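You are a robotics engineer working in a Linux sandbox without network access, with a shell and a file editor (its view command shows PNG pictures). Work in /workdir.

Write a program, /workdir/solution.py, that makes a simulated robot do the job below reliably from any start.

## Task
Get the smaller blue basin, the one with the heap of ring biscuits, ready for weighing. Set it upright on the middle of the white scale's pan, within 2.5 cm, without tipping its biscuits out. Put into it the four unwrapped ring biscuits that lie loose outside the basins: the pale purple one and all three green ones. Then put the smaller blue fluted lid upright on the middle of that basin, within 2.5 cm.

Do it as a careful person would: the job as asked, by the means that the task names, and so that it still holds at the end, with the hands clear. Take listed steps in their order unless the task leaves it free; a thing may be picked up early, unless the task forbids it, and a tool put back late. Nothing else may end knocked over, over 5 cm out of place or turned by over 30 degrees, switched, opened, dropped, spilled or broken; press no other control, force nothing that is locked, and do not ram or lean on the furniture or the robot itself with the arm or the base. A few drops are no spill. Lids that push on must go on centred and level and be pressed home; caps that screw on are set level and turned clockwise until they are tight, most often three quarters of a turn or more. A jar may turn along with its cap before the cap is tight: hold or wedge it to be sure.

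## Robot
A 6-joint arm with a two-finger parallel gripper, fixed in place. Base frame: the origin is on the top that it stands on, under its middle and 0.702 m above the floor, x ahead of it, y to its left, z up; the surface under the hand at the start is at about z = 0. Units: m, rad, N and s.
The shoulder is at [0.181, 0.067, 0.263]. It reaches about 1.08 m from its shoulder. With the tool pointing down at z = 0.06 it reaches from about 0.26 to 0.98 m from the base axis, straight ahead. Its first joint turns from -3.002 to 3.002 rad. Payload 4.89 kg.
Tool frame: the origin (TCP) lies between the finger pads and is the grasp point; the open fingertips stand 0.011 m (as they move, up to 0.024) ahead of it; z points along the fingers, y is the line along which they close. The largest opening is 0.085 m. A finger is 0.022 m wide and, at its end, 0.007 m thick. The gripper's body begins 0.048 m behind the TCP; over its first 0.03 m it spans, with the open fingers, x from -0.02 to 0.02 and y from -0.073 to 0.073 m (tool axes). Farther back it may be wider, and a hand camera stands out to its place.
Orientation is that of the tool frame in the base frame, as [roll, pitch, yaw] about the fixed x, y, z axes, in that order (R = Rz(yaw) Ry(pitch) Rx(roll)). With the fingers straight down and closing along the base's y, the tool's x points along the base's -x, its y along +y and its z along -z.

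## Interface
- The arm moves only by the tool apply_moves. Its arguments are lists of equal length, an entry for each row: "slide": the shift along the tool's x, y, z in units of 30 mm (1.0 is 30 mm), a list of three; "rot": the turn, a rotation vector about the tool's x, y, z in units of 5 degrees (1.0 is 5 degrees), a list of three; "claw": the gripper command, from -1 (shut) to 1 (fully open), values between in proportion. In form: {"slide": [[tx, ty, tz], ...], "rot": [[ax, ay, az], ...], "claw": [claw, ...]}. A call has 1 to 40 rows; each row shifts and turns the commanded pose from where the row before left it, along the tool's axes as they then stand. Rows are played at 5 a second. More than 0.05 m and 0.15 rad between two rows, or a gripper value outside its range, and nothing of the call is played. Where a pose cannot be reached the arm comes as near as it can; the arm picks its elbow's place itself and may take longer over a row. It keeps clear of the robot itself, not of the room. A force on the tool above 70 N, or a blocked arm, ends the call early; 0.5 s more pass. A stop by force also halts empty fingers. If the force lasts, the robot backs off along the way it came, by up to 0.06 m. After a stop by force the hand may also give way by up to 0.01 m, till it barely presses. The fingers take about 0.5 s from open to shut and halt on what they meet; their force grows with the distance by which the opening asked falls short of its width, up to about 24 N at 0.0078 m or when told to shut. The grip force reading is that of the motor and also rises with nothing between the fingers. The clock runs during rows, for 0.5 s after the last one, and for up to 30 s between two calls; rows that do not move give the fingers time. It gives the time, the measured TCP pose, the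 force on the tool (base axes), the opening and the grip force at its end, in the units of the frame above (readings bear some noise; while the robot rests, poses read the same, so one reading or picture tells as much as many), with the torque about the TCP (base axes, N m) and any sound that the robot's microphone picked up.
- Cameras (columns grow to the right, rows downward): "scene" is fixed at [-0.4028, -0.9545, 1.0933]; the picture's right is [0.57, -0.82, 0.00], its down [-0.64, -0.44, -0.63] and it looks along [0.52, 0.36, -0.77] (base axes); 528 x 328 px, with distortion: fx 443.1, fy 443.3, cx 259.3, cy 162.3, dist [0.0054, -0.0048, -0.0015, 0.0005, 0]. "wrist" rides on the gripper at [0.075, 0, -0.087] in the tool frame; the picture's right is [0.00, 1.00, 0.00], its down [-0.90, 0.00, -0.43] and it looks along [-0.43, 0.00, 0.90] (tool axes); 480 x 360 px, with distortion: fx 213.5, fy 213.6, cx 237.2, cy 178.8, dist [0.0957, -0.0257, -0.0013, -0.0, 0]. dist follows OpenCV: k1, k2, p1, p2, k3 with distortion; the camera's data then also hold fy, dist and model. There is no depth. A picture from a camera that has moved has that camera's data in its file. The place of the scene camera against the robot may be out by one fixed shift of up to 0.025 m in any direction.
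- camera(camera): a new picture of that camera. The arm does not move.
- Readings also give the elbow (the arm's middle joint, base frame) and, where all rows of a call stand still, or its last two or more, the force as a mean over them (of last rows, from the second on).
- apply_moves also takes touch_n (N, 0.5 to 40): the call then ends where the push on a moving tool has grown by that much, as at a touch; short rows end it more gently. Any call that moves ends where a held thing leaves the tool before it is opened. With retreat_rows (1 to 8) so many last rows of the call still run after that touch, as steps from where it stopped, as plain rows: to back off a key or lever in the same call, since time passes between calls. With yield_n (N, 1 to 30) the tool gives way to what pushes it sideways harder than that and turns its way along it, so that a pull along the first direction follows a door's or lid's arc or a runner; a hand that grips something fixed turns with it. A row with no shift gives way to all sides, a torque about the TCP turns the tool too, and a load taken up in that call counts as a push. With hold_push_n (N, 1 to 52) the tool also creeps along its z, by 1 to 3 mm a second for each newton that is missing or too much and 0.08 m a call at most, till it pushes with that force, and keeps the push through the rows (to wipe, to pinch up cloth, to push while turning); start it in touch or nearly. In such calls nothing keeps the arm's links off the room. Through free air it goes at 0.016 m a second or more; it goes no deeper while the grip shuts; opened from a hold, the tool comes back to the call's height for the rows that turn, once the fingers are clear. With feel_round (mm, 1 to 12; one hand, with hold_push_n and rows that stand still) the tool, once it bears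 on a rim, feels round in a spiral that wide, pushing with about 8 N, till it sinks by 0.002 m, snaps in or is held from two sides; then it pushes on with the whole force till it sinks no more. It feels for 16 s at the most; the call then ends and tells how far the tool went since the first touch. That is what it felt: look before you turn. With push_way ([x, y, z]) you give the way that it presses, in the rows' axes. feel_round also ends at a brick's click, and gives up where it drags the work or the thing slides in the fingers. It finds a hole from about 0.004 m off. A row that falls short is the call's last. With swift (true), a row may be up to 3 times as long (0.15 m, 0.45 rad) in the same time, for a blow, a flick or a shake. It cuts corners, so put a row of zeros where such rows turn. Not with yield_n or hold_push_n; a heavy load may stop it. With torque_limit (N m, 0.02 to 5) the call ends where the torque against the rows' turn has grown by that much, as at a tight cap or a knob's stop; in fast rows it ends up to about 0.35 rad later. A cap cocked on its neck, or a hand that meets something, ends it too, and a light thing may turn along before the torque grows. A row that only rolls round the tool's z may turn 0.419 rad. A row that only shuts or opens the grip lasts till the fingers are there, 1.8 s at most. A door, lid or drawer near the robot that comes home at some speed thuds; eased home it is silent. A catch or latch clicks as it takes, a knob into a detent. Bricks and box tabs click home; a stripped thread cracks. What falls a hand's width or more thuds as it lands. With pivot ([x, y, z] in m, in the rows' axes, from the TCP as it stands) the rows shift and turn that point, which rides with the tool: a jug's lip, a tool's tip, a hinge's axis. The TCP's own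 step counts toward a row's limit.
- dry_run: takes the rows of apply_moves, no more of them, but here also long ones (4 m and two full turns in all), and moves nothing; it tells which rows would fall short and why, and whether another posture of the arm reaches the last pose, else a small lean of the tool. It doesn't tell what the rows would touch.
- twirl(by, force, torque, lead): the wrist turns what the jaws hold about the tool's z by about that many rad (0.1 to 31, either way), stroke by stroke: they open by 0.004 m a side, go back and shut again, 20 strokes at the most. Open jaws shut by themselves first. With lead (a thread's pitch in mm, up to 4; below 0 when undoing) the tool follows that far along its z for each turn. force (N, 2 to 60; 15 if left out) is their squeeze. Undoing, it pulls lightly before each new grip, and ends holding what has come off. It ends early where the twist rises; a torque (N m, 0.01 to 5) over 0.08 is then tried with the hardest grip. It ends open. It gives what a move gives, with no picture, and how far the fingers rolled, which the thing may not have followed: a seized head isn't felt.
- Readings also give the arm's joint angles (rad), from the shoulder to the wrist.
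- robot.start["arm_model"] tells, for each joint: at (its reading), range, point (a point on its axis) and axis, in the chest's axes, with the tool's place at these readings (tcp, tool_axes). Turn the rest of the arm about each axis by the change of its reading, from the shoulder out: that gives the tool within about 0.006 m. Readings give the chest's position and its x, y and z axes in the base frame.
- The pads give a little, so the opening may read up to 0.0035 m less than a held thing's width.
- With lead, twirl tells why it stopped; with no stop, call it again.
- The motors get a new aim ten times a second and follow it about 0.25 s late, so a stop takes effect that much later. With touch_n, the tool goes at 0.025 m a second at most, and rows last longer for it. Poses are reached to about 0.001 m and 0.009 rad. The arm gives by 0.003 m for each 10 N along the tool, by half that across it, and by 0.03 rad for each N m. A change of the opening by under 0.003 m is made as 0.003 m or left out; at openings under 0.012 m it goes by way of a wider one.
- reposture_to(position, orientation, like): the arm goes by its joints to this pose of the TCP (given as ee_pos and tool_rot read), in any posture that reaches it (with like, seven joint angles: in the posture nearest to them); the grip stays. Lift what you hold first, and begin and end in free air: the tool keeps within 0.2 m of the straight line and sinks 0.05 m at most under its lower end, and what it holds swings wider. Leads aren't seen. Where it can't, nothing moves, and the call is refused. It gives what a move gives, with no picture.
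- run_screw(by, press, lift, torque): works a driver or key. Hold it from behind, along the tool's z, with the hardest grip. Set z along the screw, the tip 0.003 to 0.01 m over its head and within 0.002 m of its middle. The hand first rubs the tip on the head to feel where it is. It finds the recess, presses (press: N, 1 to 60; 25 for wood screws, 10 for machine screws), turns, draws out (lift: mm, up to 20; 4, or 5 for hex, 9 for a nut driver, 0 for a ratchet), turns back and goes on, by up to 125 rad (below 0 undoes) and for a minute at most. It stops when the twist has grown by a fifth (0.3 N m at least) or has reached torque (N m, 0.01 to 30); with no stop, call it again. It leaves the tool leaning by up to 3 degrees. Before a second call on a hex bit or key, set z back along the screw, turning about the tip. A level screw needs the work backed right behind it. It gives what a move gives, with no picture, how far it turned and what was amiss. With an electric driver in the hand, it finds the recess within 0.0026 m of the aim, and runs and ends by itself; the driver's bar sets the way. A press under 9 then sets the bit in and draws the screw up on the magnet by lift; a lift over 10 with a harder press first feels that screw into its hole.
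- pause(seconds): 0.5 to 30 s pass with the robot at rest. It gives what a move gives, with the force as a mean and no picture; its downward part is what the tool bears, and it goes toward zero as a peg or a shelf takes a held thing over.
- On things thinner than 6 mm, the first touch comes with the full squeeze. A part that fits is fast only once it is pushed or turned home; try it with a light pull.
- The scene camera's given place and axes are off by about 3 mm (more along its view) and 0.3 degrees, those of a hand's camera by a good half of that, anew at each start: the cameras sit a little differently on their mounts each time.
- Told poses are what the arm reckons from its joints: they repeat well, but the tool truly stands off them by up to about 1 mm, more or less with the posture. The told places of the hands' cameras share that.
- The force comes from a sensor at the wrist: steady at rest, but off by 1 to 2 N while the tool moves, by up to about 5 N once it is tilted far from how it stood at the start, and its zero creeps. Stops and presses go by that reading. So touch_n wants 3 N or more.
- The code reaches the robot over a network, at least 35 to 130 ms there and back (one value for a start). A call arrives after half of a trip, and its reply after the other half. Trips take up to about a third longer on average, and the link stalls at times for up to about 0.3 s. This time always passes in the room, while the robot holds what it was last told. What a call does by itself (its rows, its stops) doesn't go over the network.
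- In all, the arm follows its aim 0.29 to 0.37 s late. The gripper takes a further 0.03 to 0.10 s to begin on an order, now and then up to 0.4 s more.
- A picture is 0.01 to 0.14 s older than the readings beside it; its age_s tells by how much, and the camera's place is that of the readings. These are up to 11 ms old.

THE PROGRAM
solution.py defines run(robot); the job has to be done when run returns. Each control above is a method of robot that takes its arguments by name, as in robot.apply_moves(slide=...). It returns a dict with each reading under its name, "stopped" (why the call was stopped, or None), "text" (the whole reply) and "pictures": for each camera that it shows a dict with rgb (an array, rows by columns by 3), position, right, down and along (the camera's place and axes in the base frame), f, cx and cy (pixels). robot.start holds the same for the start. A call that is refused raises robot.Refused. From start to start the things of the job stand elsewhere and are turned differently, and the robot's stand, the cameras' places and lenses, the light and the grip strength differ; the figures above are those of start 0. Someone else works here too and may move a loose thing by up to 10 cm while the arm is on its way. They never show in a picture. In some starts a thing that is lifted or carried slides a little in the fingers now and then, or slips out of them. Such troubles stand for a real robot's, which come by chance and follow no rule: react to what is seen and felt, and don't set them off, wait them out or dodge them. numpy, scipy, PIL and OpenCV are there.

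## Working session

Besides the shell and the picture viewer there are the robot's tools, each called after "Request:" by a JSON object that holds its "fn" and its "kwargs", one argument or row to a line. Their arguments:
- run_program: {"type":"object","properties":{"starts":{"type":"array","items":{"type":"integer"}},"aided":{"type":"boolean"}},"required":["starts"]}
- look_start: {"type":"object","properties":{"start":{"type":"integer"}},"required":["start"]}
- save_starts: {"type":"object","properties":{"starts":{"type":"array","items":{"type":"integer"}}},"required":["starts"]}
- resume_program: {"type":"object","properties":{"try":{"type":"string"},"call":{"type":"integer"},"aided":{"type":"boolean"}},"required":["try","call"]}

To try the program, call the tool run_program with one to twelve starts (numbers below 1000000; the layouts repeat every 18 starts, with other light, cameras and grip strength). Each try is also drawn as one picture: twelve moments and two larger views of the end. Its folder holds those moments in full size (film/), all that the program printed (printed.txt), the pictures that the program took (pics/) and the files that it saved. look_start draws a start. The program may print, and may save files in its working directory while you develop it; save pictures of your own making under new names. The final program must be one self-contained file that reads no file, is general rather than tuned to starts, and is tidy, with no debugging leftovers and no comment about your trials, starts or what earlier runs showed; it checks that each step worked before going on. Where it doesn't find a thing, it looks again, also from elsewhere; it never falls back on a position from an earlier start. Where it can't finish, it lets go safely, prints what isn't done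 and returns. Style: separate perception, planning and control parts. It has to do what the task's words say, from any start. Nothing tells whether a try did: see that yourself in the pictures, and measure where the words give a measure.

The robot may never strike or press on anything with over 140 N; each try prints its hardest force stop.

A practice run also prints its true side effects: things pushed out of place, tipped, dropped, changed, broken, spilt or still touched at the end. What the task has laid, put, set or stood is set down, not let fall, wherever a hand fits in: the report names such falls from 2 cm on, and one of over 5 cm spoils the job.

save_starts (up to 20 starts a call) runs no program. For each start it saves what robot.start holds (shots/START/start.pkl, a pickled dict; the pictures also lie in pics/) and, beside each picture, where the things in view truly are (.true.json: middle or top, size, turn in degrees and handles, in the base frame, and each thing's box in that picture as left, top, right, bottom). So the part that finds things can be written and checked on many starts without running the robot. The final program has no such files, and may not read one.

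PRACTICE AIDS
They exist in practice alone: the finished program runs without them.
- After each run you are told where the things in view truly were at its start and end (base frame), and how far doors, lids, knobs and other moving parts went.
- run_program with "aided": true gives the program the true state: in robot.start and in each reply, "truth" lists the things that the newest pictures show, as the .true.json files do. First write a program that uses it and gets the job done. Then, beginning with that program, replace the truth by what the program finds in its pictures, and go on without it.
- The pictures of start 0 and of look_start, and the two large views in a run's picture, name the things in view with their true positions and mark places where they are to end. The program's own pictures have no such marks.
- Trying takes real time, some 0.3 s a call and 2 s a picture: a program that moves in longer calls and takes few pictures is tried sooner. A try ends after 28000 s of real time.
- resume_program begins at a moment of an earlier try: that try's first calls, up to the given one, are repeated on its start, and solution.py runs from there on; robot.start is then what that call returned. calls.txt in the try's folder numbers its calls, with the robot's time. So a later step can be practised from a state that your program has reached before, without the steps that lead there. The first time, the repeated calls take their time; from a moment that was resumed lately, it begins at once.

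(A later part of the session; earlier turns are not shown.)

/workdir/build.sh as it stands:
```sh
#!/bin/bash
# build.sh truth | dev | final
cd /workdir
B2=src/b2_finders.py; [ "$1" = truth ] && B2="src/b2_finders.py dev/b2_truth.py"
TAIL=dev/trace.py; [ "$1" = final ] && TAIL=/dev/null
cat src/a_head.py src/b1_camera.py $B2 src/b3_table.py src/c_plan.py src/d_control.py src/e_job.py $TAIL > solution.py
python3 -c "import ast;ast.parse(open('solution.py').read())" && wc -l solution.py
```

Request:
{"fn": "run_program", "kwargs": {
  "starts": [400185,400204,400223,400242,400261,400280,400299,400318,400337]
}}

```text
start 400185: the program ran to its end; ended at 262 s after 221 calls; force stops 0; side effects: none; picture: runs/059_start400185/film.png
truly, at the start (base frame, m): small serving basin middle [0.379, -0.406, 0.034], turned 135.0 degrees; scale pan top [0.16, -0.8, 0.043], turned 16.0 degrees; ring biscuit middle [0.512, -0.29, 0.007], turned -2.0 degrees; ring biscuit middle [0.526, -0.455, 0.008], turned -49.0 degrees; ring biscuit middle [0.211, -0.535, 0.014], turned 8.0 degrees; ring biscuit middle [0.575, -0.407, 0.008], turned 113.0 degrees; small fluted lid middle [0.335, -0.73, 0.028], turned 132.0 degrees; rubber scrap middle [0.165, -0.637, 0.008], turned 135.0 degrees; four-ring packet middle [0.406, -0.622, 0.012], turned 128.0 degrees; ring biscuit middle [0.317, -0.427, 0.019], turned -38.0 degrees; digital scale middle [0.164, -0.815, 0.024], turned 16.0 degrees; ring biscuit middle [0.376, -0.429, 0.03], turned 149.0 degrees; ring biscuit middle [0.361, -0.452, 0.011], turned -28.0 degrees; ring biscuit middle [0.349, -0.404, 0.026], turned -145.0 degrees; crumpled film bag middle [0.096, -0.424, 0.008], its own corners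 [[0.086, -0.357, 0.008], [0.032, -0.401, 0.009], [0.101, -0.487, 0.007], [0.156, -0.443, 0.007]], 100% lying open; ring biscuit middle [0.335, -0.412, 0.011], turned 32.0 degrees
truly, at the end (base frame, m): small serving basin middle [0.379, -0.406, 0.034], turned 135.0 degrees; scale pan top [0.16, -0.8, 0.043], turned 16.0 degrees; ring biscuit middle [0.512, -0.29, 0.007], turned -2.0 degrees; ring biscuit middle [0.526, -0.455, 0.008], turned -49.0 degrees; ring biscuit middle [0.211, -0.535, 0.014], turned 8.0 degrees; ring biscuit middle [0.575, -0.407, 0.008], turned 113.0 degrees; small fluted lid middle [0.335, -0.73, 0.028], turned 132.0 degrees; ring biscuit middle [0.42, -0.403, 0.025], turned 81.0 degrees; ring biscuit middle [0.376, -0.429, 0.03], turned 149.0 degrees; ring biscuit middle [0.394, -0.415, 0.017], turned -118.0 degrees; ring biscuit middle [0.428, -0.388, 0.011], turned 129.0 degrees; ring biscuit middle [0.349, -0.404, 0.026], turned -145.0 degrees; ring biscuit middle [0.369, -0.397, 0.011], turned -74.0 degrees; ring biscuit middle [0.361, -0.452, 0.011], turned -28.0 degrees; ring biscuit middle [0.335, -0.412, 0.011], turned 32.0 degrees; ring biscuit middle [0.317, -0.427, 0.019], turned -38.0 degrees
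truly, parts that move: scale tare key slides from 0 (shut) to 2 (open) mm: -0 at the start, -0 to -0 on the way, -0 at the end; scale power key slides from 0 (shut) to 2 (open) mm: -0 at the start, -0 to -0 on the way, -0 at the end
Looking again, as there is no clear way for the arm.
Looking again, as there is no clear way for the arm.
Looking again, as there is no clear way for the arm.
Looking again, as there is no clear way for the arm.
Looking again, as there is no clear way for the arm.
Looking again, as there is no clear way for the arm.
Looking again, as there is no clear way for the arm.
Looking again, as there is no clear way for the arm.
Looking again, as there is no clear way for the arm.
Looking again, as there is no clear way for the arm.
Looking again, as there is no clear way for the arm.
Looking again, as there is no clear way for the arm.
Looking again, as there is no clear way for the arm.
Looking again, as there is no clear way for the arm.
Looking again, as there is no clear way for the arm.
Looking again, as there is no clear way for the arm.
Looking again, as there is no clear way for the arm.
Looking again, as there is no clear way for the arm.
Looking again, as there is no clear way for the arm.
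Looking again, as there is no clear way for the arm.
Looking again, as there is no clear way for the arm.
Looking again, as there is no clear way for the arm.
Looking again, as there is no clear way for the arm.
Looking again, as there is no clear way for the arm.
Stopped, as too many attempts failed. Not done: set the basin on the scale; put the loose biscuits into the basin; put the lid on the basin.

start 400204: the program ran to its end; ended at 365 s after 218 calls; force stops 0; side effects: none; picture: runs/059_start400204/film.png
truly, at the start (base frame, m): small serving basin middle [0.343, -0.442, 0.034], turned 135.0 degrees; scale pan top [0.124, -0.836, 0.043], turned 16.0 degrees; ring biscuit middle [0.41, -0.547, 0.007], turned 49.0 degrees; ring biscuit middle [0.61, -0.773, 0.008], turned 159.0 degrees; ring biscuit middle [0.026, -0.62, 0.014], turned 3.0 degrees; ring biscuit middle [0.536, -0.46, 0.008], turned -68.0 degrees; small fluted lid middle [0.3, -0.766, 0.028], turned 132.0 degrees; ring biscuit middle [0.313, -0.439, 0.026], turned -145.0 degrees; ring biscuit middle [0.281, -0.462, 0.019], turned -38.0 degrees; ring biscuit middle [0.341, -0.465, 0.03], turned 149.0 degrees; ring biscuit middle [0.3, -0.448, 0.011], turned 32.0 degrees; ring biscuit middle [0.333, -0.433, 0.011], turned -74.0 degrees; ring biscuit middle [0.359, -0.45, 0.017], turned -118.0 degrees; ring biscuit middle [0.385, -0.439, 0.025], turned 81.0 degrees; ring biscuit middle [0.325, -0.488, 0.011], turned -28.0 degrees; crumpled film bag middle [0.06, -0.46, 0.008], its own corners [[0.051, -0.392, 0.008], [-0.004, -0.436, 0.009], [0.066, -0.522, 0.007], [0.12, -0.478, 0.007]], 100% lying open
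truly, at the end (base frame, m): small serving basin middle [0.124, -0.837, 0.077], turned -164.0 degrees; small fluted lid middle [0.125, -0.838, 0.125], turned -163.0 degrees; scale tare key middle [0.2, -0.909, 0.033], slid to -0.0 (shut 0.0, open 0.002); digital scale middle [0.129, -0.851, 0.024], turned 16.0 degrees; wallet flap middle [-0.027, -0.843, 0.026], turned to -0.0 degrees (shut 0.0, open 175.0); rubber scrap middle [0.129, -0.673, 0.008], turned 135.0 degrees; paper receipt middle [-0.029, -0.812, 0.019], its own corners [[0.012, -0.794, 0.019], [-0.018, -0.769, 0.019], [-0.07, -0.83, 0.019], [-0.039, -0.856, 0.019]], 100% lying open; ring biscuit packet middle [-0.002, -0.96, 0.015], turned 144.0 degrees; leather wallet middle [-0.03, -0.846, 0.013], turned 132.0 degrees; ring biscuit packet middle [0.01, -1.001, 0.026], turned -171.0 degrees; phone neck holder middle [0.14, -1.109, 0.015], turned 135.0 degrees; ring biscuit packet middle [-0.051, -0.962, 0.023], turned -172.0 degrees; ring biscuit packet middle [-0.073, -0.927, 0.023], turned 173.0 degrees; four-ring packet middle [0.373, -0.655, 0.012], turned 132.0 degrees; ring biscuit packet middle [-0.064, -1.026, 0.029], turned 169.0 degrees; four-ring packet middle [-0.081, -1.006, 0.014], turned 166.0 degrees
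truly, parts that move: wallet flap turns from 0 (shut) to 175 (open) degrees: -0 at the start, -0 to -0 on the way, -0 at the end; scale power key slides from 0 (shut) to 2 (open) mm: -0 at the start, -0 to -0 on the way, -0 at the end; scale tare key slides from 0 (shut) to 2 (open) mm: -0 at the start, -0 to -0 on the way, -0 at the end
The job is done.

start 400223: the program ran to its end; ended at 343 s after 220 calls; force stops 0; side effects: none; picture: runs/059_start400223/film.png
truly, at the start (base frame, m): small serving basin middle [0.343, -0.371, 0.034], turned 135.0 degrees; scale pan top [0.124, -0.765, 0.043], turned 16.0 degrees; ring biscuit middle [0.422, -0.504, 0.007], turned 22.0 degrees; ring biscuit middle [0.522, -0.413, 0.008], turned 39.0 degrees; ring biscuit middle [0.106, -0.537, 0.014], turned 170.0 degrees; ring biscuit middle [0.57, -0.345, 0.008], turned 178.0 degrees; small fluted lid middle [0.3, -0.695, 0.028], turned 132.0 degrees; rubber scrap middle [0.129, -0.602, 0.008], turned 135.0 degrees; digital scale middle [0.129, -0.78, 0.024], turned 16.0 degrees; paper receipt middle [-0.029, -0.742, 0.019], its own corners [[0.012, -0.724, 0.019], [-0.018, -0.698, 0.019], [-0.07, -0.759, 0.019], [-0.039, -0.785, 0.019]], 100% lying open; wallet flap middle [-0.027, -0.772, 0.026], turned to -0.0 degrees (shut 0.0, open 175.0); leather wallet middle [-0.03, -0.775, 0.013], turned 132.0 degrees; large fluted lid middle [-0.272, -0.564, 0.27], turned 126.0 degrees; scale tare key middle [0.199, -0.838, 0.033], slid to -0.0 (shut 0.0, open 0.002); scale power key middle [0.1, -0.867, 0.033], slid to -0.0 (shut 0.0, open 0.002); crumpled film bag middle [0.06, -0.389, 0.008], its own corners [[0.051, -0.322, 0.008], [-0.004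, -0.366, 0.009], [0.066, -0.452, 0.007], [0.12, -0.408, 0.007]], 100% lying open
truly, at the end (base frame, m): small serving basin middle [0.125, -0.771, 0.077], turned -164.0 degrees; small fluted lid middle [0.123, -0.772, 0.129], turned -161.0 degrees; digital scale middle [0.129, -0.78, 0.024], turned 16.0 degrees; scale tare key middle [0.199, -0.838, 0.033], slid to -0.0 (shut 0.0, open 0.002); rubber scrap middle [0.129, -0.602, 0.008], turned 135.0 degrees; wallet flap middle [-0.027, -0.772, 0.026], turned to -0.0 degrees (shut 0.0, open 175.0); paper receipt middle [-0.029, -0.742, 0.019], its own corners [[0.012, -0.724, 0.019], [-0.018, -0.698, 0.019], [-0.07, -0.759, 0.019], [-0.039, -0.785, 0.019]], 100% lying open; leather wallet middle [-0.03, -0.775, 0.013], turned 132.0 degrees; ring biscuit packet middle [-0.002, -0.889, 0.015], turned 144.0 degrees; ring biscuit packet middle [0.01, -0.93, 0.026], turned -171.0 degrees; phone neck holder middle [0.14, -1.038, 0.015], turned 135.0 degrees; four-ring packet middle [0.372, -0.585, 0.012], turned 131.0 degrees; ring biscuit packet middle [-0.051, -0.891, 0.023], turned -172.0 degrees; ring biscuit packet middle [-0.073, -0.857, 0.023], turned 173.0 degrees; full carrier bag middle [0.482, -0.616, 0.029], turned 123.0 degrees; ring biscuit packet middle [-0.068, -0.965, 0.045], turned -128.0 degrees
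truly, parts that move: wallet flap turns from 0 (shut) to 175 (open) degrees: -0 at the start, -0 to -0 on the way, -0 at the end; scale tare key slides from 0 (shut) to 2 (open) mm: -0 at the start, -0 to -0 on the way, -0 at the end; scale power key slides from 0 (shut) to 2 (open) mm: -0 at the start, -0 to -0 on the way, -0 at the end
The job is done.

start 400242: the program ran to its end; ended at 355 s after 220 calls; force stops 0; side effects: none; picture: runs/059_start400242/film.png
truly, at the start (base frame, m): small serving basin middle [0.379, -0.406, 0.034], turned 135.0 degrees; scale pan top [0.16, -0.8, 0.043], turned 16.0 degrees; ring biscuit middle [0.573, -0.364, 0.007], turned 44.0 degrees; ring biscuit middle [0.667, -0.753, 0.008], turned 114.0 degrees; ring biscuit middle [0.21, -0.497, 0.014], turned -89.0 degrees; ring biscuit middle [0.521, -0.462, 0.008], turned -122.0 degrees; small fluted lid middle [0.335, -0.73, 0.028], turned 132.0 degrees; ring biscuit middle [0.317, -0.427, 0.019], turned -38.0 degrees; ring biscuit middle [0.349, -0.404, 0.026], turned -145.0 degrees; ring biscuit middle [0.335, -0.412, 0.011], turned 32.0 degrees; ring biscuit middle [0.376, -0.429, 0.03], turned 149.0 degrees; crumpled film bag middle [0.096, -0.424, 0.008], its own corners [[0.086, -0.357, 0.008], [0.032, -0.401, 0.009], [0.101, -0.487, 0.007], [0.156, -0.443, 0.007]], 100% lying open; ring biscuit middle [0.369, -0.397, 0.011], turned -74.0 degrees; ring biscuit middle [0.361, -0.452, 0.011], turned -28.0 degrees; ring biscuit middle [0.394, -0.415, 0.017], turned -118.0 degrees; ring biscuit middle [0.42, -0.403, 0.025], turned 81.0 degrees
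truly, at the end (base frame, m): small serving basin middle [0.163, -0.807, 0.077], turned -164.0 degrees; small fluted lid middle [0.164, -0.806, 0.125], turned -163.0 degrees; digital scale middle [0.164, -0.815, 0.024], turned 16.0 degrees; scale tare key middle [0.235, -0.874, 0.033], slid to -0.0 (shut 0.0, open 0.002); rubber scrap middle [0.165, -0.637, 0.008], turned 135.0 degrees; wallet flap middle [0.009, -0.807, 0.026], turned to -0.0 degrees (shut 0.0, open 175.0); paper receipt middle [0.007, -0.777, 0.019], its own corners [[0.048, -0.759, 0.019], [0.017, -0.733, 0.019], [-0.035, -0.795, 0.019], [-0.004, -0.82, 0.019]], 100% lying open; leather wallet middle [0.005, -0.81, 0.013], turned 132.0 degrees; ring biscuit packet middle [0.034, -0.925, 0.015], turned 144.0 degrees; ring biscuit packet middle [0.045, -0.965, 0.026], turned -171.0 degrees; four-ring packet middle [0.408, -0.62, 0.012], turned 131.0 degrees; phone neck holder middle [0.175, -1.073, 0.015], turned 135.0 degrees; ring biscuit packet middle [-0.016, -0.927, 0.023], turned -172.0 degrees; ring biscuit packet middle [-0.038, -0.892, 0.023], turned 173.0 degrees; full carrier bag middle [0.517, -0.651, 0.029], turned 123.0 degrees; ring biscuit packet middle [-0.033, -1.001, 0.045], turned -128.0 degrees
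truly, parts that move: scale tare key slides from 0 (shut) to 2 (open) mm: -0 at the start, -0 to -0 on the way, -0 at the end; scale power key slides from 0 (shut) to 2 (open) mm: -0 at the start, -0 to -0 on the way, -0 at the end; wallet flap turns from 0 (shut) to 175 (open) degrees: -0 at the start, -0 to -0 on the way, -0 at the end
The job is done.

start 400261: the program ran to its end; ended at 340 s after 215 calls; force stops 0; side effects: none; picture: runs/059_start400261/film.png
truly, at the start (base frame, m): small serving basin middle [0.379, -0.406, 0.034], turned 135.0 degrees; scale pan top [0.16, -0.8, 0.043], turned 16.0 degrees; ring biscuit middle [0.444, -0.519, 0.007], turned -159.0 degrees; ring biscuit middle [0.659, -0.503, 0.008], turned 7.0 degrees; ring biscuit middle [0.163, -0.505, 0.014], turned 83.0 degrees; ring biscuit middle [0.564, -0.406, 0.008], turned 62.0 degrees; small fluted lid middle [0.335, -0.73, 0.028], turned 132.0 degrees; ring biscuit middle [0.349, -0.404, 0.026], turned -145.0 degrees; ring biscuit middle [0.376, -0.429, 0.03], turned 149.0 degrees; ring biscuit middle [0.42, -0.403, 0.025], turned 81.0 degrees; ring biscuit middle [0.369, -0.397, 0.011], turned -74.0 degrees; ring biscuit middle [0.394, -0.415, 0.017], turned -118.0 degrees; ring biscuit middle [0.317, -0.427, 0.019], turned -38.0 degrees; ring biscuit middle [0.335, -0.412, 0.011], turned 32.0 degrees; ring biscuit middle [0.428, -0.388, 0.011], turned 129.0 degrees; ring biscuit middle [0.361, -0.452, 0.011], turned -28.0 degrees
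truly, at the end (base frame, m): small serving basin middle [0.157, -0.801, 0.077], turned -163.0 degrees; small fluted lid middle [0.159, -0.802, 0.125], turned -162.0 degrees; digital scale middle [0.164, -0.815, 0.024], turned 16.0 degrees; wallet flap middle [0.009, -0.807, 0.026], turned to -0.0 degrees (shut 0.0, open 175.0); paper receipt middle [0.007, -0.777, 0.019], its own corners [[0.048, -0.759, 0.019], [0.017, -0.733, 0.019], [-0.035, -0.795, 0.019], [-0.004, -0.82, 0.019]], 100% lying open; leather wallet middle [0.005, -0.81, 0.013], turned 132.0 degrees; ring biscuit packet middle [0.034, -0.925, 0.015], turned 144.0 degrees; ring biscuit packet middle [0.045, -0.965, 0.026], turned -171.0 degrees; phone neck holder middle [0.175, -1.073, 0.015], turned 135.0 degrees; ring biscuit packet middle [-0.016, -0.927, 0.023], turned -172.0 degrees; four-ring packet middle [0.408, -0.62, 0.012], turned 131.0 degrees; full carrier bag middle [0.517, -0.651, 0.029], turned 123.0 degrees; ring biscuit packet middle [-0.001, -1.092, 0.015], turned 149.0 degrees
truly, parts that move: scale tare key slides from 0 (shut) to 2 (open) mm: -0 at the start, -0 to -0 on the way, -0 at the end; scale power key slides from 0 (shut) to 2 (open) mm: -0 at the start, -0 to -0 on the way, -0 at the end; wallet flap turns from 0 (shut) to 175 (open) degrees: -0 at the start, -0 to -0 on the way, -0 at the end
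The job is done.

start 400280: the program ran to its end; ended at 331 s after 209 calls; force stops 0; side effects: none; picture: runs/059_start400280/film.png
truly, at the start (base frame, m): small serving basin middle [0.414, -0.442, 0.034], turned 135.0 degrees; scale pan top [0.195, -0.836, 0.043], turned 16.0 degrees; ring biscuit middle [0.474, -0.555, 0.007], turned -122.0 degrees; ring biscuit middle [0.803, -0.576, 0.008], turned -24.0 degrees; ring biscuit middle [0.239, -0.598, 0.014], turned 51.0 degrees; ring biscuit middle [0.597, -0.453, 0.008], turned -76.0 degrees; small fluted lid middle [0.371, -0.766, 0.028], turned 132.0 degrees; large fluted lid middle [-0.201, -0.635, 0.27], turned 126.0 degrees; wallet flap middle [0.044, -0.843, 0.026], turned to -0.0 degrees (shut 0.0, open 175.0); paper receipt middle [0.042, -0.812, 0.019], its own corners [[0.083, -0.794, 0.019], [0.052, -0.769, 0.019], [0.001, -0.83, 0.019], [0.031, -0.856, 0.019]], 100% lying open; four-ring packet middle [-0.109, -0.899, 0.013], turned 136.0 degrees; spare self-seal bag middle [-0.275, -0.509, 0.25], its own corners [[-0.216, -0.475, 0.249], [-0.278, -0.442, 0.249], [-0.33, -0.539, 0.25], [-0.269, -0.572, 0.251]], 100% lying open; leather wallet middle [0.04, -0.846, 0.013], turned 132.0 degrees; top self-seal bag middle [-0.276, -0.506, 0.252], its own corners [[-0.216, -0.475, 0.251], [-0.275, -0.438, 0.251], [-0.333, -0.532, 0.252], [-0.274, -0.569, 0.252]], 100% lying open; spare self-seal bag middle [-0.278, -0.508, 0.249], its own corners [[-0.217, -0.479, 0.249], [-0.275, -0.44, 0.248], [-0.336, -0.532, 0.249], [-0.278, -0.571, 0.249]], 100% lying open; ring biscuit packet middle [-0.003, -0.927, 0.023], turned 173.0 degrees
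truly, at the end (base frame, m): small serving basin middle [0.191, -0.841, 0.077], turned -164.0 degrees; small fluted lid middle [0.192, -0.841, 0.125], turned -164.0 degrees; digital scale middle [0.199, -0.851, 0.024], turned 16.0 degrees; scale tare key middle [0.27, -0.909, 0.033], slid to -0.0 (shut 0.0, open 0.002); rubber scrap middle [0.2, -0.673, 0.008], turned 135.0 degrees; wallet flap middle [0.044, -0.843, 0.026], turned to -0.0 degrees (shut 0.0, open 175.0); paper receipt middle [0.042, -0.812, 0.019], its own corners [[0.083, -0.794, 0.019], [0.052, -0.769, 0.019], [0.001, -0.83, 0.019], [0.031, -0.856, 0.019]], 100% lying open; leather wallet middle [0.04, -0.846, 0.013], turned 132.0 degrees; ring biscuit packet middle [0.069, -0.96, 0.015], turned 144.0 degrees; ring biscuit packet middle [0.081, -1.001, 0.026], turned -171.0 degrees; ring biscuit packet middle [-0.003, -0.927, 0.023], turned 173.0 degrees; ring biscuit packet middle [0.019, -0.962, 0.023], turned -172.0 degrees; four-ring packet middle [0.443, -0.656, 0.012], turned 131.0 degrees; phone neck holder middle [0.211, -1.109, 0.015], turned 135.0 degrees; ring biscuit packet middle [0.003, -1.036, 0.045], turned -128.0 degrees; ring biscuit packet middle [0.007, -1.026, 0.029], turned 169.0 degrees
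truly, parts that move: wallet flap turns from 0 (shut) to 175 (open) degrees: -0 at the start, -0 to -0 on the way, -0 at the end; scale tare key slides from 0 (shut) to 2 (open) mm: -0 at the start, -0 to -0 on the way, -0 at the end; scale power key slides from 0 (shut) to 2 (open) mm: -0 at the start, -0 to -0 on the way, -0 at the end
The job is done.

start 400299: the program ran to its end; ended at 320 s after 208 calls; force stops 0; side effects: none; picture: runs/059_start400299/film.png
truly, at the start (base frame, m): small serving basin middle [0.343, -0.371, 0.034], turned 135.0 degrees; scale pan top [0.124, -0.765, 0.043], turned 16.0 degrees; ring biscuit middle [0.434, -0.45, 0.007], turned 165.0 degrees; ring biscuit middle [0.631, -0.441, 0.008], turned 122.0 degrees; ring biscuit middle [0.103, -0.338, 0.014], turned 128.0 degrees; ring biscuit middle [0.448, -0.24, 0.008], turned -54.0 degrees; small fluted lid middle [0.3, -0.695, 0.028], turned 132.0 degrees; ring biscuit middle [0.385, -0.368, 0.025], turned 81.0 degrees; ring biscuit middle [0.393, -0.353, 0.011], turned 129.0 degrees; ring biscuit middle [0.341, -0.394, 0.03], turned 149.0 degrees; ring biscuit middle [0.359, -0.38, 0.017], turned -118.0 degrees; ring biscuit middle [0.313, -0.369, 0.026], turned -145.0 degrees; ring biscuit middle [0.333, -0.362, 0.011], turned -74.0 degrees; ring biscuit middle [0.3, -0.377, 0.011], turned 32.0 degrees; ring biscuit middle [0.325, -0.417, 0.011], turned -28.0 degrees; ring biscuit middle [0.281, -0.392, 0.019], turned -38.0 degrees
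truly, at the end (base frame, m): small serving basin middle [0.121, -0.765, 0.077], turned -165.0 degrees; small fluted lid middle [0.124, -0.764, 0.125], turned -165.0 degrees; digital scale middle [0.129, -0.78, 0.024], turned 16.0 degrees; scale tare key middle [0.199, -0.838, 0.033], slid to -0.0 (shut 0.0, open 0.002); rubber scrap middle [0.129, -0.602, 0.008], turned 135.0 degrees; wallet flap middle [-0.027, -0.772, 0.026], turned to -0.0 degrees (shut 0.0, open 175.0); paper receipt middle [-0.029, -0.742, 0.019], its own corners [[0.012, -0.724, 0.019], [-0.018, -0.698, 0.019], [-0.07, -0.759, 0.019], [-0.039, -0.785, 0.019]], 100% lying open; ring biscuit packet middle [-0.002, -0.889, 0.015], turned 144.0 degrees; ring biscuit packet middle [0.01, -0.93, 0.026], turned -171.0 degrees; four-ring packet middle [0.374, -0.583, 0.012], turned 130.0 degrees; ring biscuit packet middle [-0.051, -0.891, 0.023], turned -172.0 degrees; ring biscuit packet middle [-0.073, -0.857, 0.023], turned 173.0 degrees; phone neck holder middle [0.14, -1.038, 0.015], turned 135.0 degrees; full carrier bag middle [0.484, -0.614, 0.029], turned 123.0 degrees; ring biscuit packet middle [-0.068, -0.965, 0.045], turned -128.0 degrees; ring biscuit packet middle [-0.064, -0.955, 0.029], turned 169.0 degrees
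truly, parts that move: scale tare key slides from 0 (shut) to 2 (open) mm: -0 at the start, -0 to -0 on the way, -0 at the end; scale power key slides from 0 (shut) to 2 (open) mm: -0 at the start, -0 to -0 on the way, -0 at the end; wallet flap turns from 0 (shut) to 175 (open) degrees: -0 at the start, -0 to -0 on the way, -0 at the end
The job is done.

start 400318: the program ran to its end; ended at 337 s after 220 calls; force stops 0; side effects: none; picture: runs/059_start400318/film.png
truly, at the start (base frame, m): small serving basin middle [0.343, -0.371, 0.034], turned 135.0 degrees; scale pan top [0.124, -0.765, 0.043], turned 16.0 degrees; ring biscuit middle [0.416, -0.488, 0.007], turned -128.0 degrees; ring biscuit middle [0.645, -0.486, 0.008], turned 51.0 degrees; ring biscuit middle [0.162, -0.462, 0.014], turned -122.0 degrees; ring biscuit middle [0.508, -0.313, 0.008], turned 27.0 degrees; small fluted lid middle [0.3, -0.695, 0.028], turned 132.0 degrees; ring biscuit middle [0.341, -0.394, 0.03], turned 149.0 degrees; ring biscuit middle [0.313, -0.369, 0.026], turned -145.0 degrees; ring biscuit middle [0.385, -0.368, 0.025], turned 81.0 degrees; ring biscuit middle [0.281, -0.392, 0.019], turned -38.0 degrees; ring biscuit middle [0.359, -0.38, 0.017], turned -118.0 degrees; ring biscuit middle [0.325, -0.417, 0.011], turned -28.0 degrees; ring biscuit middle [0.3, -0.377, 0.011], turned 32.0 degrees; ring biscuit middle [0.333, -0.362, 0.011], turned -74.0 degrees; ring biscuit middle [0.393, -0.353, 0.011], turned 129.0 degrees
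truly, at the end (base frame, m): small serving basin middle [0.119, -0.768, 0.077], turned -164.0 degrees; small fluted lid middle [0.12, -0.769, 0.125], turned -165.0 degrees; scale tare key middle [0.199, -0.838, 0.033], slid to -0.0 (shut 0.0, open 0.002); digital scale middle [0.129, -0.78, 0.024], turned 16.0 degrees; wallet flap middle [-0.027, -0.772, 0.026], turned to -0.0 degrees (shut 0.0, open 175.0); rubber scrap middle [0.129, -0.602, 0.008], turned 135.0 degrees; ring biscuit packet middle [-0.002, -0.889, 0.015], turned 144.0 degrees; paper receipt middle [-0.029, -0.742, 0.019], its own corners [[0.012, -0.724, 0.019], [-0.018, -0.698, 0.019], [-0.07, -0.759, 0.019], [-0.039, -0.785, 0.019]], 100% lying open; ring biscuit packet middle [0.01, -0.93, 0.026], turned -171.0 degrees; leather wallet middle [-0.03, -0.775, 0.013], turned 132.0 degrees; phone neck holder middle [0.14, -1.038, 0.015], turned 135.0 degrees; ring biscuit packet middle [-0.051, -0.891, 0.023], turned -172.0 degrees; ring biscuit packet middle [-0.073, -0.857, 0.023], turned 173.0 degrees; ring biscuit packet middle [-0.068, -0.965, 0.045], turned -128.0 degrees; ring biscuit packet middle [-0.064, -0.955, 0.029], turned 169.0 degrees; four-ring packet middle [0.372, -0.585, 0.012], turned 131.0 degrees
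truly, parts that move: scale tare key slides from 0 (shut) to 2 (open) mm: -0 at the start, -0 to -0 on the way, -0 at the end; scale power key slides from 0 (shut) to 2 (open) mm: -0 at the start, -0 to -0 on the way, -0 at the end; wallet flap turns from 0 (shut) to 175 (open) degrees: -0 at the start, -0 to -0 on the way, -0 at the end
The job is done.

start 400337: the program ran to its end; ended at 346 s after 219 calls; force stops 0; side effects: none; picture: runs/059_start400337/film.png
truly, at the start (base frame, m): small serving basin middle [0.414, -0.442, 0.034], turned 135.0 degrees; scale pan top [0.195, -0.836, 0.043], turned 16.0 degrees; ring biscuit middle [0.526, -0.502, 0.007], turned 136.0 degrees; ring biscuit middle [0.687, -0.593, 0.008], turned 130.0 degrees; ring biscuit middle [0.004, -0.689, 0.014], turned 103.0 degrees; ring biscuit middle [0.472, -0.569, 0.008], turned -54.0 degrees; small fluted lid middle [0.371, -0.766, 0.028], turned 132.0 degrees; ring biscuit middle [0.412, -0.465, 0.03], turned 149.0 degrees; ring biscuit middle [0.384, -0.439, 0.026], turned -145.0 degrees; ring biscuit middle [0.352, -0.462, 0.019], turned -38.0 degrees; ring biscuit middle [0.396, -0.488, 0.011], turned -28.0 degrees; ring biscuit middle [0.37, -0.448, 0.011], turned 32.0 degrees; ring biscuit middle [0.43, -0.45, 0.017], turned -118.0 degrees; ring biscuit middle [0.455, -0.439, 0.025], turned 81.0 degrees; ring biscuit middle [0.404, -0.433, 0.011], turned -74.0 degrees; ring biscuit middle [0.464, -0.424, 0.011], turned 129.0 degrees
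truly, at the end (base frame, m): small serving basin middle [0.191, -0.838, 0.077], turned -164.0 degrees; small fluted lid middle [0.193, -0.836, 0.125], turned -164.0 degrees; digital scale middle [0.199, -0.851, 0.024], turned 16.0 degrees; scale tare key middle [0.27, -0.909, 0.033], slid to -0.0 (shut 0.0, open 0.002); scale power key middle [0.17, -0.938, 0.033], slid to -0.0 (shut 0.0, open 0.002); rubber scrap middle [0.2, -0.673, 0.008], turned 135.0 degrees; wallet flap middle [0.044, -0.843, 0.026], turned to -0.0 degrees (shut 0.0, open 175.0); paper receipt middle [0.042, -0.812, 0.019], its own corners [[0.083, -0.794, 0.019], [0.052, -0.769, 0.019], [0.001, -0.83, 0.019], [0.031, -0.856, 0.019]], 100% lying open; leather wallet middle [0.04, -0.846, 0.013], turned 132.0 degrees; ring biscuit packet middle [0.069, -0.96, 0.015], turned 144.0 degrees; ring biscuit packet middle [0.081, -1.001, 0.026], turned -171.0 degrees; four-ring packet middle [0.443, -0.656, 0.012], turned 131.0 degrees; ring biscuit packet middle [0.019, -0.962, 0.023], turned -172.0 degrees; ring biscuit packet middle [-0.003, -0.927, 0.023], turned 173.0 degrees; phone neck holder middle [0.211, -1.109, 0.015], turned 135.0 degrees; full carrier bag middle [0.552, -0.687, 0.029], turned 123.0 degrees
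truly, parts that move: wallet flap turns from 0 (shut) to 175 (open) degrees: -0 at the start, -0 to -0 on the way, -0 at the end; scale tare key slides from 0 (shut) to 2 (open) mm: -0 at the start, -0 to -0 on the way, -0 at the end; scale power key slides from 0 (shut) to 2 (open) mm: -0 at the start, -0 to -0 on the way, -0 at the end
The job is done.
```

```bash
cd /workdir && ./build.sh dev
```

```text
1774 solution.py
```

View /workdir/runs/059_start400185/film.png

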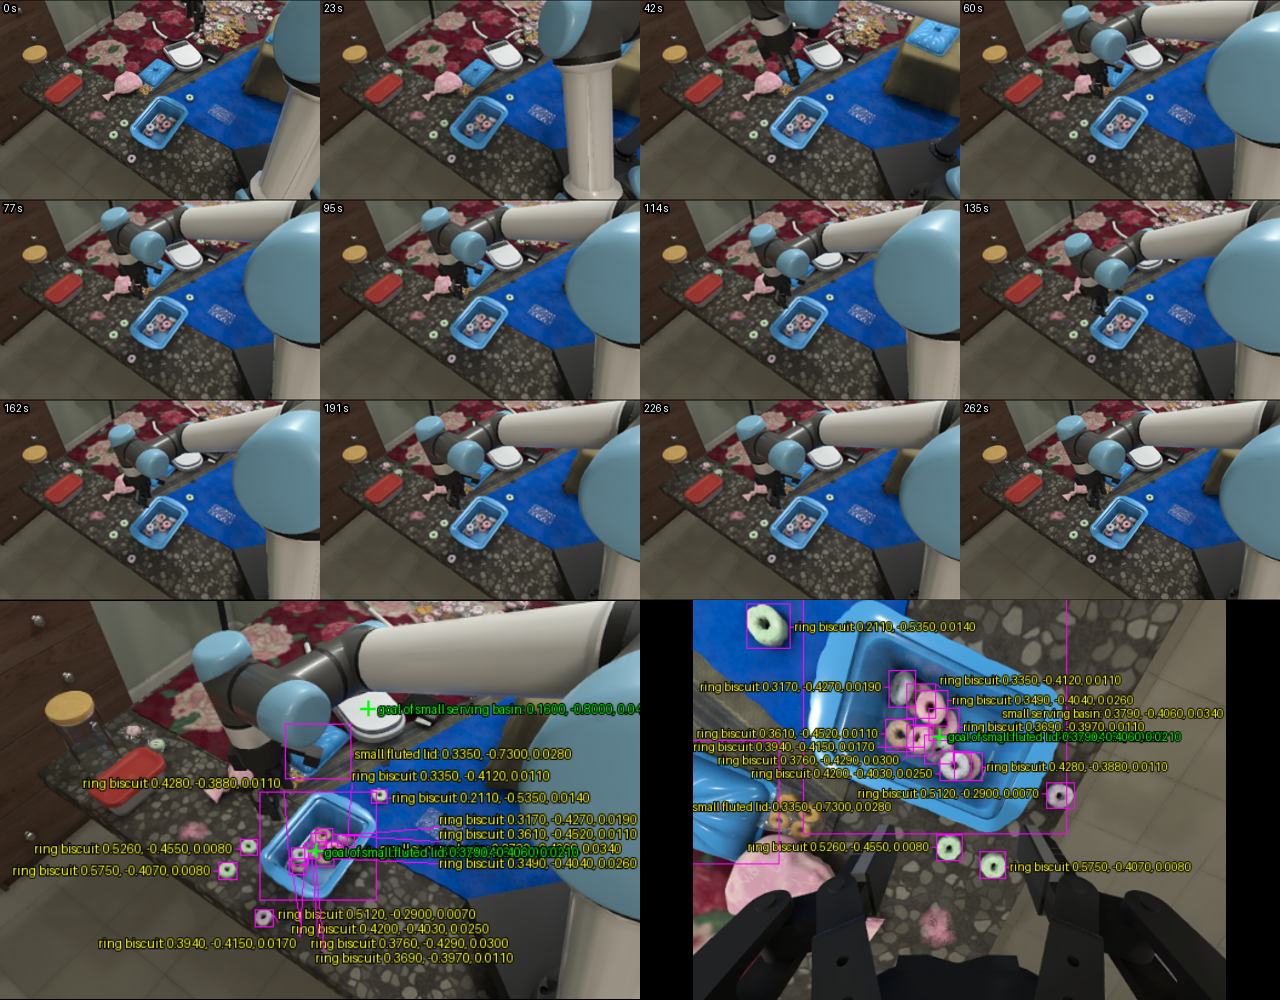

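Request:
{"fn": "run_program", "kwargs": {
  "starts": [400185,400223],
  "aided": true
}}

```text
start 400185: the program ran to its end; ended at 251 s after 221 calls; force stops 0; side effects: none; picture: runs/060_start400185/film.png
truly, at the start (base frame, m): small serving basin middle [0.379, -0.406, 0.034], turned 135.0 degrees; scale pan top [0.16, -0.8, 0.043], turned 16.0 degrees; ring biscuit middle [0.512, -0.29, 0.007], turned -2.0 degrees; ring biscuit middle [0.526, -0.455, 0.008], turned -49.0 degrees; ring biscuit middle [0.211, -0.535, 0.014], turned 8.0 degrees; ring biscuit middle [0.575, -0.407, 0.008], turned 113.0 degrees; small fluted lid middle [0.335, -0.73, 0.028], turned 132.0 degrees; rubber scrap middle [0.165, -0.637, 0.008], turned 135.0 degrees; four-ring packet middle [0.406, -0.622, 0.012], turned 128.0 degrees; ring biscuit middle [0.317, -0.427, 0.019], turned -38.0 degrees; digital scale middle [0.164, -0.815, 0.024], turned 16.0 degrees; ring biscuit middle [0.376, -0.429, 0.03], turned 149.0 degrees; ring biscuit middle [0.361, -0.452, 0.011], turned -28.0 degrees; ring biscuit middle [0.349, -0.404, 0.026], turned -145.0 degrees; crumpled film bag middle [0.096, -0.424, 0.008], its own corners [[0.086, -0.357, 0.008], [0.032, -0.401, 0.009], [0.101, -0.487, 0.007], [0.156, -0.443, 0.007]], 100% lying open; ring biscuit middle [0.335, -0.412, 0.011], turned 32.0 degrees
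truly, at the end (base frame, m): small serving basin middle [0.379, -0.406, 0.034], turned 135.0 degrees; scale pan top [0.16, -0.8, 0.043], turned 16.0 degrees; ring biscuit middle [0.512, -0.29, 0.007], turned -2.0 degrees; ring biscuit middle [0.526, -0.455, 0.008], turned -49.0 degrees; ring biscuit middle [0.211, -0.535, 0.014], turned 8.0 degrees; ring biscuit middle [0.575, -0.407, 0.008], turned 113.0 degrees; small fluted lid middle [0.335, -0.73, 0.028], turned 132.0 degrees; ring biscuit middle [0.42, -0.403, 0.025], turned 81.0 degrees; ring biscuit middle [0.376, -0.429, 0.03], turned 149.0 degrees; ring biscuit middle [0.394, -0.415, 0.017], turned -118.0 degrees; ring biscuit middle [0.428, -0.388, 0.011], turned 129.0 degrees; ring biscuit middle [0.349, -0.404, 0.026], turned -145.0 degrees; ring biscuit middle [0.369, -0.397, 0.011], turned -74.0 degrees; ring biscuit middle [0.361, -0.452, 0.011], turned -28.0 degrees; ring biscuit middle [0.335, -0.412, 0.011], turned 32.0 degrees; ring biscuit middle [0.317, -0.427, 0.019], turned -38.0 degrees
truly, parts that move: scale tare key slides from 0 (shut) to 2 (open) mm: -0 at the start, -0 to -0 on the way, -0 at the end; scale power key slides from 0 (shut) to 2 (open) mm: -0 at the start, -0 to -0 on the way, -0 at the end
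Looking again, as there is no clear way for the arm.
Looking again, as there is no clear way for the arm.
Looking again, as there is no clear way for the arm.
Looking again, as there is no clear way for the arm.
Looking again, as there is no clear way for the arm.
Looking again, as there is no clear way for the arm.
Looking again, as there is no clear way for the arm.
Looking again, as there is no clear way for the arm.
Looking again, as there is no clear way for the arm.
Looking again, as there is no clear way for the arm.
Looking again, as there is no clear way for the arm.
Looking again, as there is no clear way for the arm.
Looking again, as there is no clear way for the arm.
Looking again, as there is no clear way for the arm.
Looking again, as there is no clear way for the arm.
Looking again, as there is no clear way for the arm.
Looking again, as there is no clear way for the arm.
Looking again, as there is no clear way for the arm.
Looking again, as there is no clear way for the arm.
Looking again, as there is no clear way for the arm.
Looking again, as there is no clear way for the arm.
Looking again, as there is no clear way for the arm.
Looking again, as there is no clear way for the arm.
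Looking again, as there is no clear way for the arm.
Stopped, as too many attempts failed. Not done: set the basin on the scale; put the loose biscuits into the basin; put the lid on the basin.
calls 221 time 250.8 cpu 44.8

start 400223: the program ran to its end; ended at 328 s after 214 calls; force stops 0; side effects: none; picture: runs/060_start400223/film.png
truly, at the start (base frame, m): small serving basin middle [0.343, -0.371, 0.034], turned 135.0 degrees; scale pan top [0.124, -0.765, 0.043], turned 16.0 degrees; ring biscuit middle [0.422, -0.504, 0.007], turned 22.0 degrees; ring biscuit middle [0.522, -0.413, 0.008], turned 39.0 degrees; ring biscuit middle [0.106, -0.537, 0.014], turned 170.0 degrees; ring biscuit middle [0.57, -0.345, 0.008], turned 178.0 degrees; small fluted lid middle [0.3, -0.695, 0.028], turned 132.0 degrees; rubber scrap middle [0.129, -0.602, 0.008], turned 135.0 degrees; digital scale middle [0.129, -0.78, 0.024], turned 16.0 degrees; paper receipt middle [-0.029, -0.742, 0.019], its own corners [[0.012, -0.724, 0.019], [-0.018, -0.698, 0.019], [-0.07, -0.759, 0.019], [-0.039, -0.785, 0.019]], 100% lying open; wallet flap middle [-0.027, -0.772, 0.026], turned to -0.0 degrees (shut 0.0, open 175.0); leather wallet middle [-0.03, -0.775, 0.013], turned 132.0 degrees; large fluted lid middle [-0.272, -0.564, 0.27], turned 126.0 degrees; scale tare key middle [0.199, -0.838, 0.033], slid to -0.0 (shut 0.0, open 0.002); scale power key middle [0.1, -0.867, 0.033], slid to -0.0 (shut 0.0, open 0.002); crumpled film bag middle [0.06, -0.389, 0.008], its own corners [[0.051, -0.322, 0.008], [-0.004, -0.366, 0.009], [0.066, -0.452, 0.007], [0.12, -0.408, 0.007]], 100% lying open
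truly, at the end (base frame, m): small serving basin middle [0.121, -0.77, 0.077], turned -163.0 degrees; small fluted lid middle [0.122, -0.771, 0.125], turned -164.0 degrees; scale tare key middle [0.199, -0.838, 0.033], slid to -0.0 (shut 0.0, open 0.002); digital scale middle [0.129, -0.78, 0.024], turned 16.0 degrees; wallet flap middle [-0.027, -0.772, 0.026], turned to -0.0 degrees (shut 0.0, open 175.0); ring biscuit packet middle [0.01, -0.93, 0.026], turned -171.0 degrees; ring biscuit packet middle [-0.002, -0.889, 0.015], turned 144.0 degrees; rubber scrap middle [0.129, -0.602, 0.008], turned 135.0 degrees; paper receipt middle [-0.029, -0.742, 0.019], its own corners [[0.012, -0.724, 0.019], [-0.018, -0.698, 0.019], [-0.07, -0.759, 0.019], [-0.039, -0.785, 0.019]], 100% lying open; leather wallet middle [-0.03, -0.775, 0.013], turned 132.0 degrees; phone neck holder middle [0.14, -1.038, 0.015], turned 135.0 degrees; ring biscuit packet middle [-0.051, -0.891, 0.023], turned -172.0 degrees; ring biscuit packet middle [-0.073, -0.857, 0.023], turned 173.0 degrees; ring biscuit packet middle [-0.068, -0.965, 0.045], turned -128.0 degrees; ring biscuit packet middle [-0.064, -0.955, 0.029], turned 169.0 degrees; four-ring packet middle [0.372, -0.585, 0.012], turned 131.0 degrees
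truly, parts that move: wallet flap turns from 0 (shut) to 175 (open) degrees: -0 at the start, -0 to -0 on the way, -0 at the end; scale tare key slides from 0 (shut) to 2 (open) mm: -0 at the start, -0 to -0 on the way, -0 at the end; scale power key slides from 0 (shut) to 2 (open) mm: -0 at the start, -0 to -0 on the way, -0 at the end
The job is done.
calls 214 time 327.4 cpu 35.0
```

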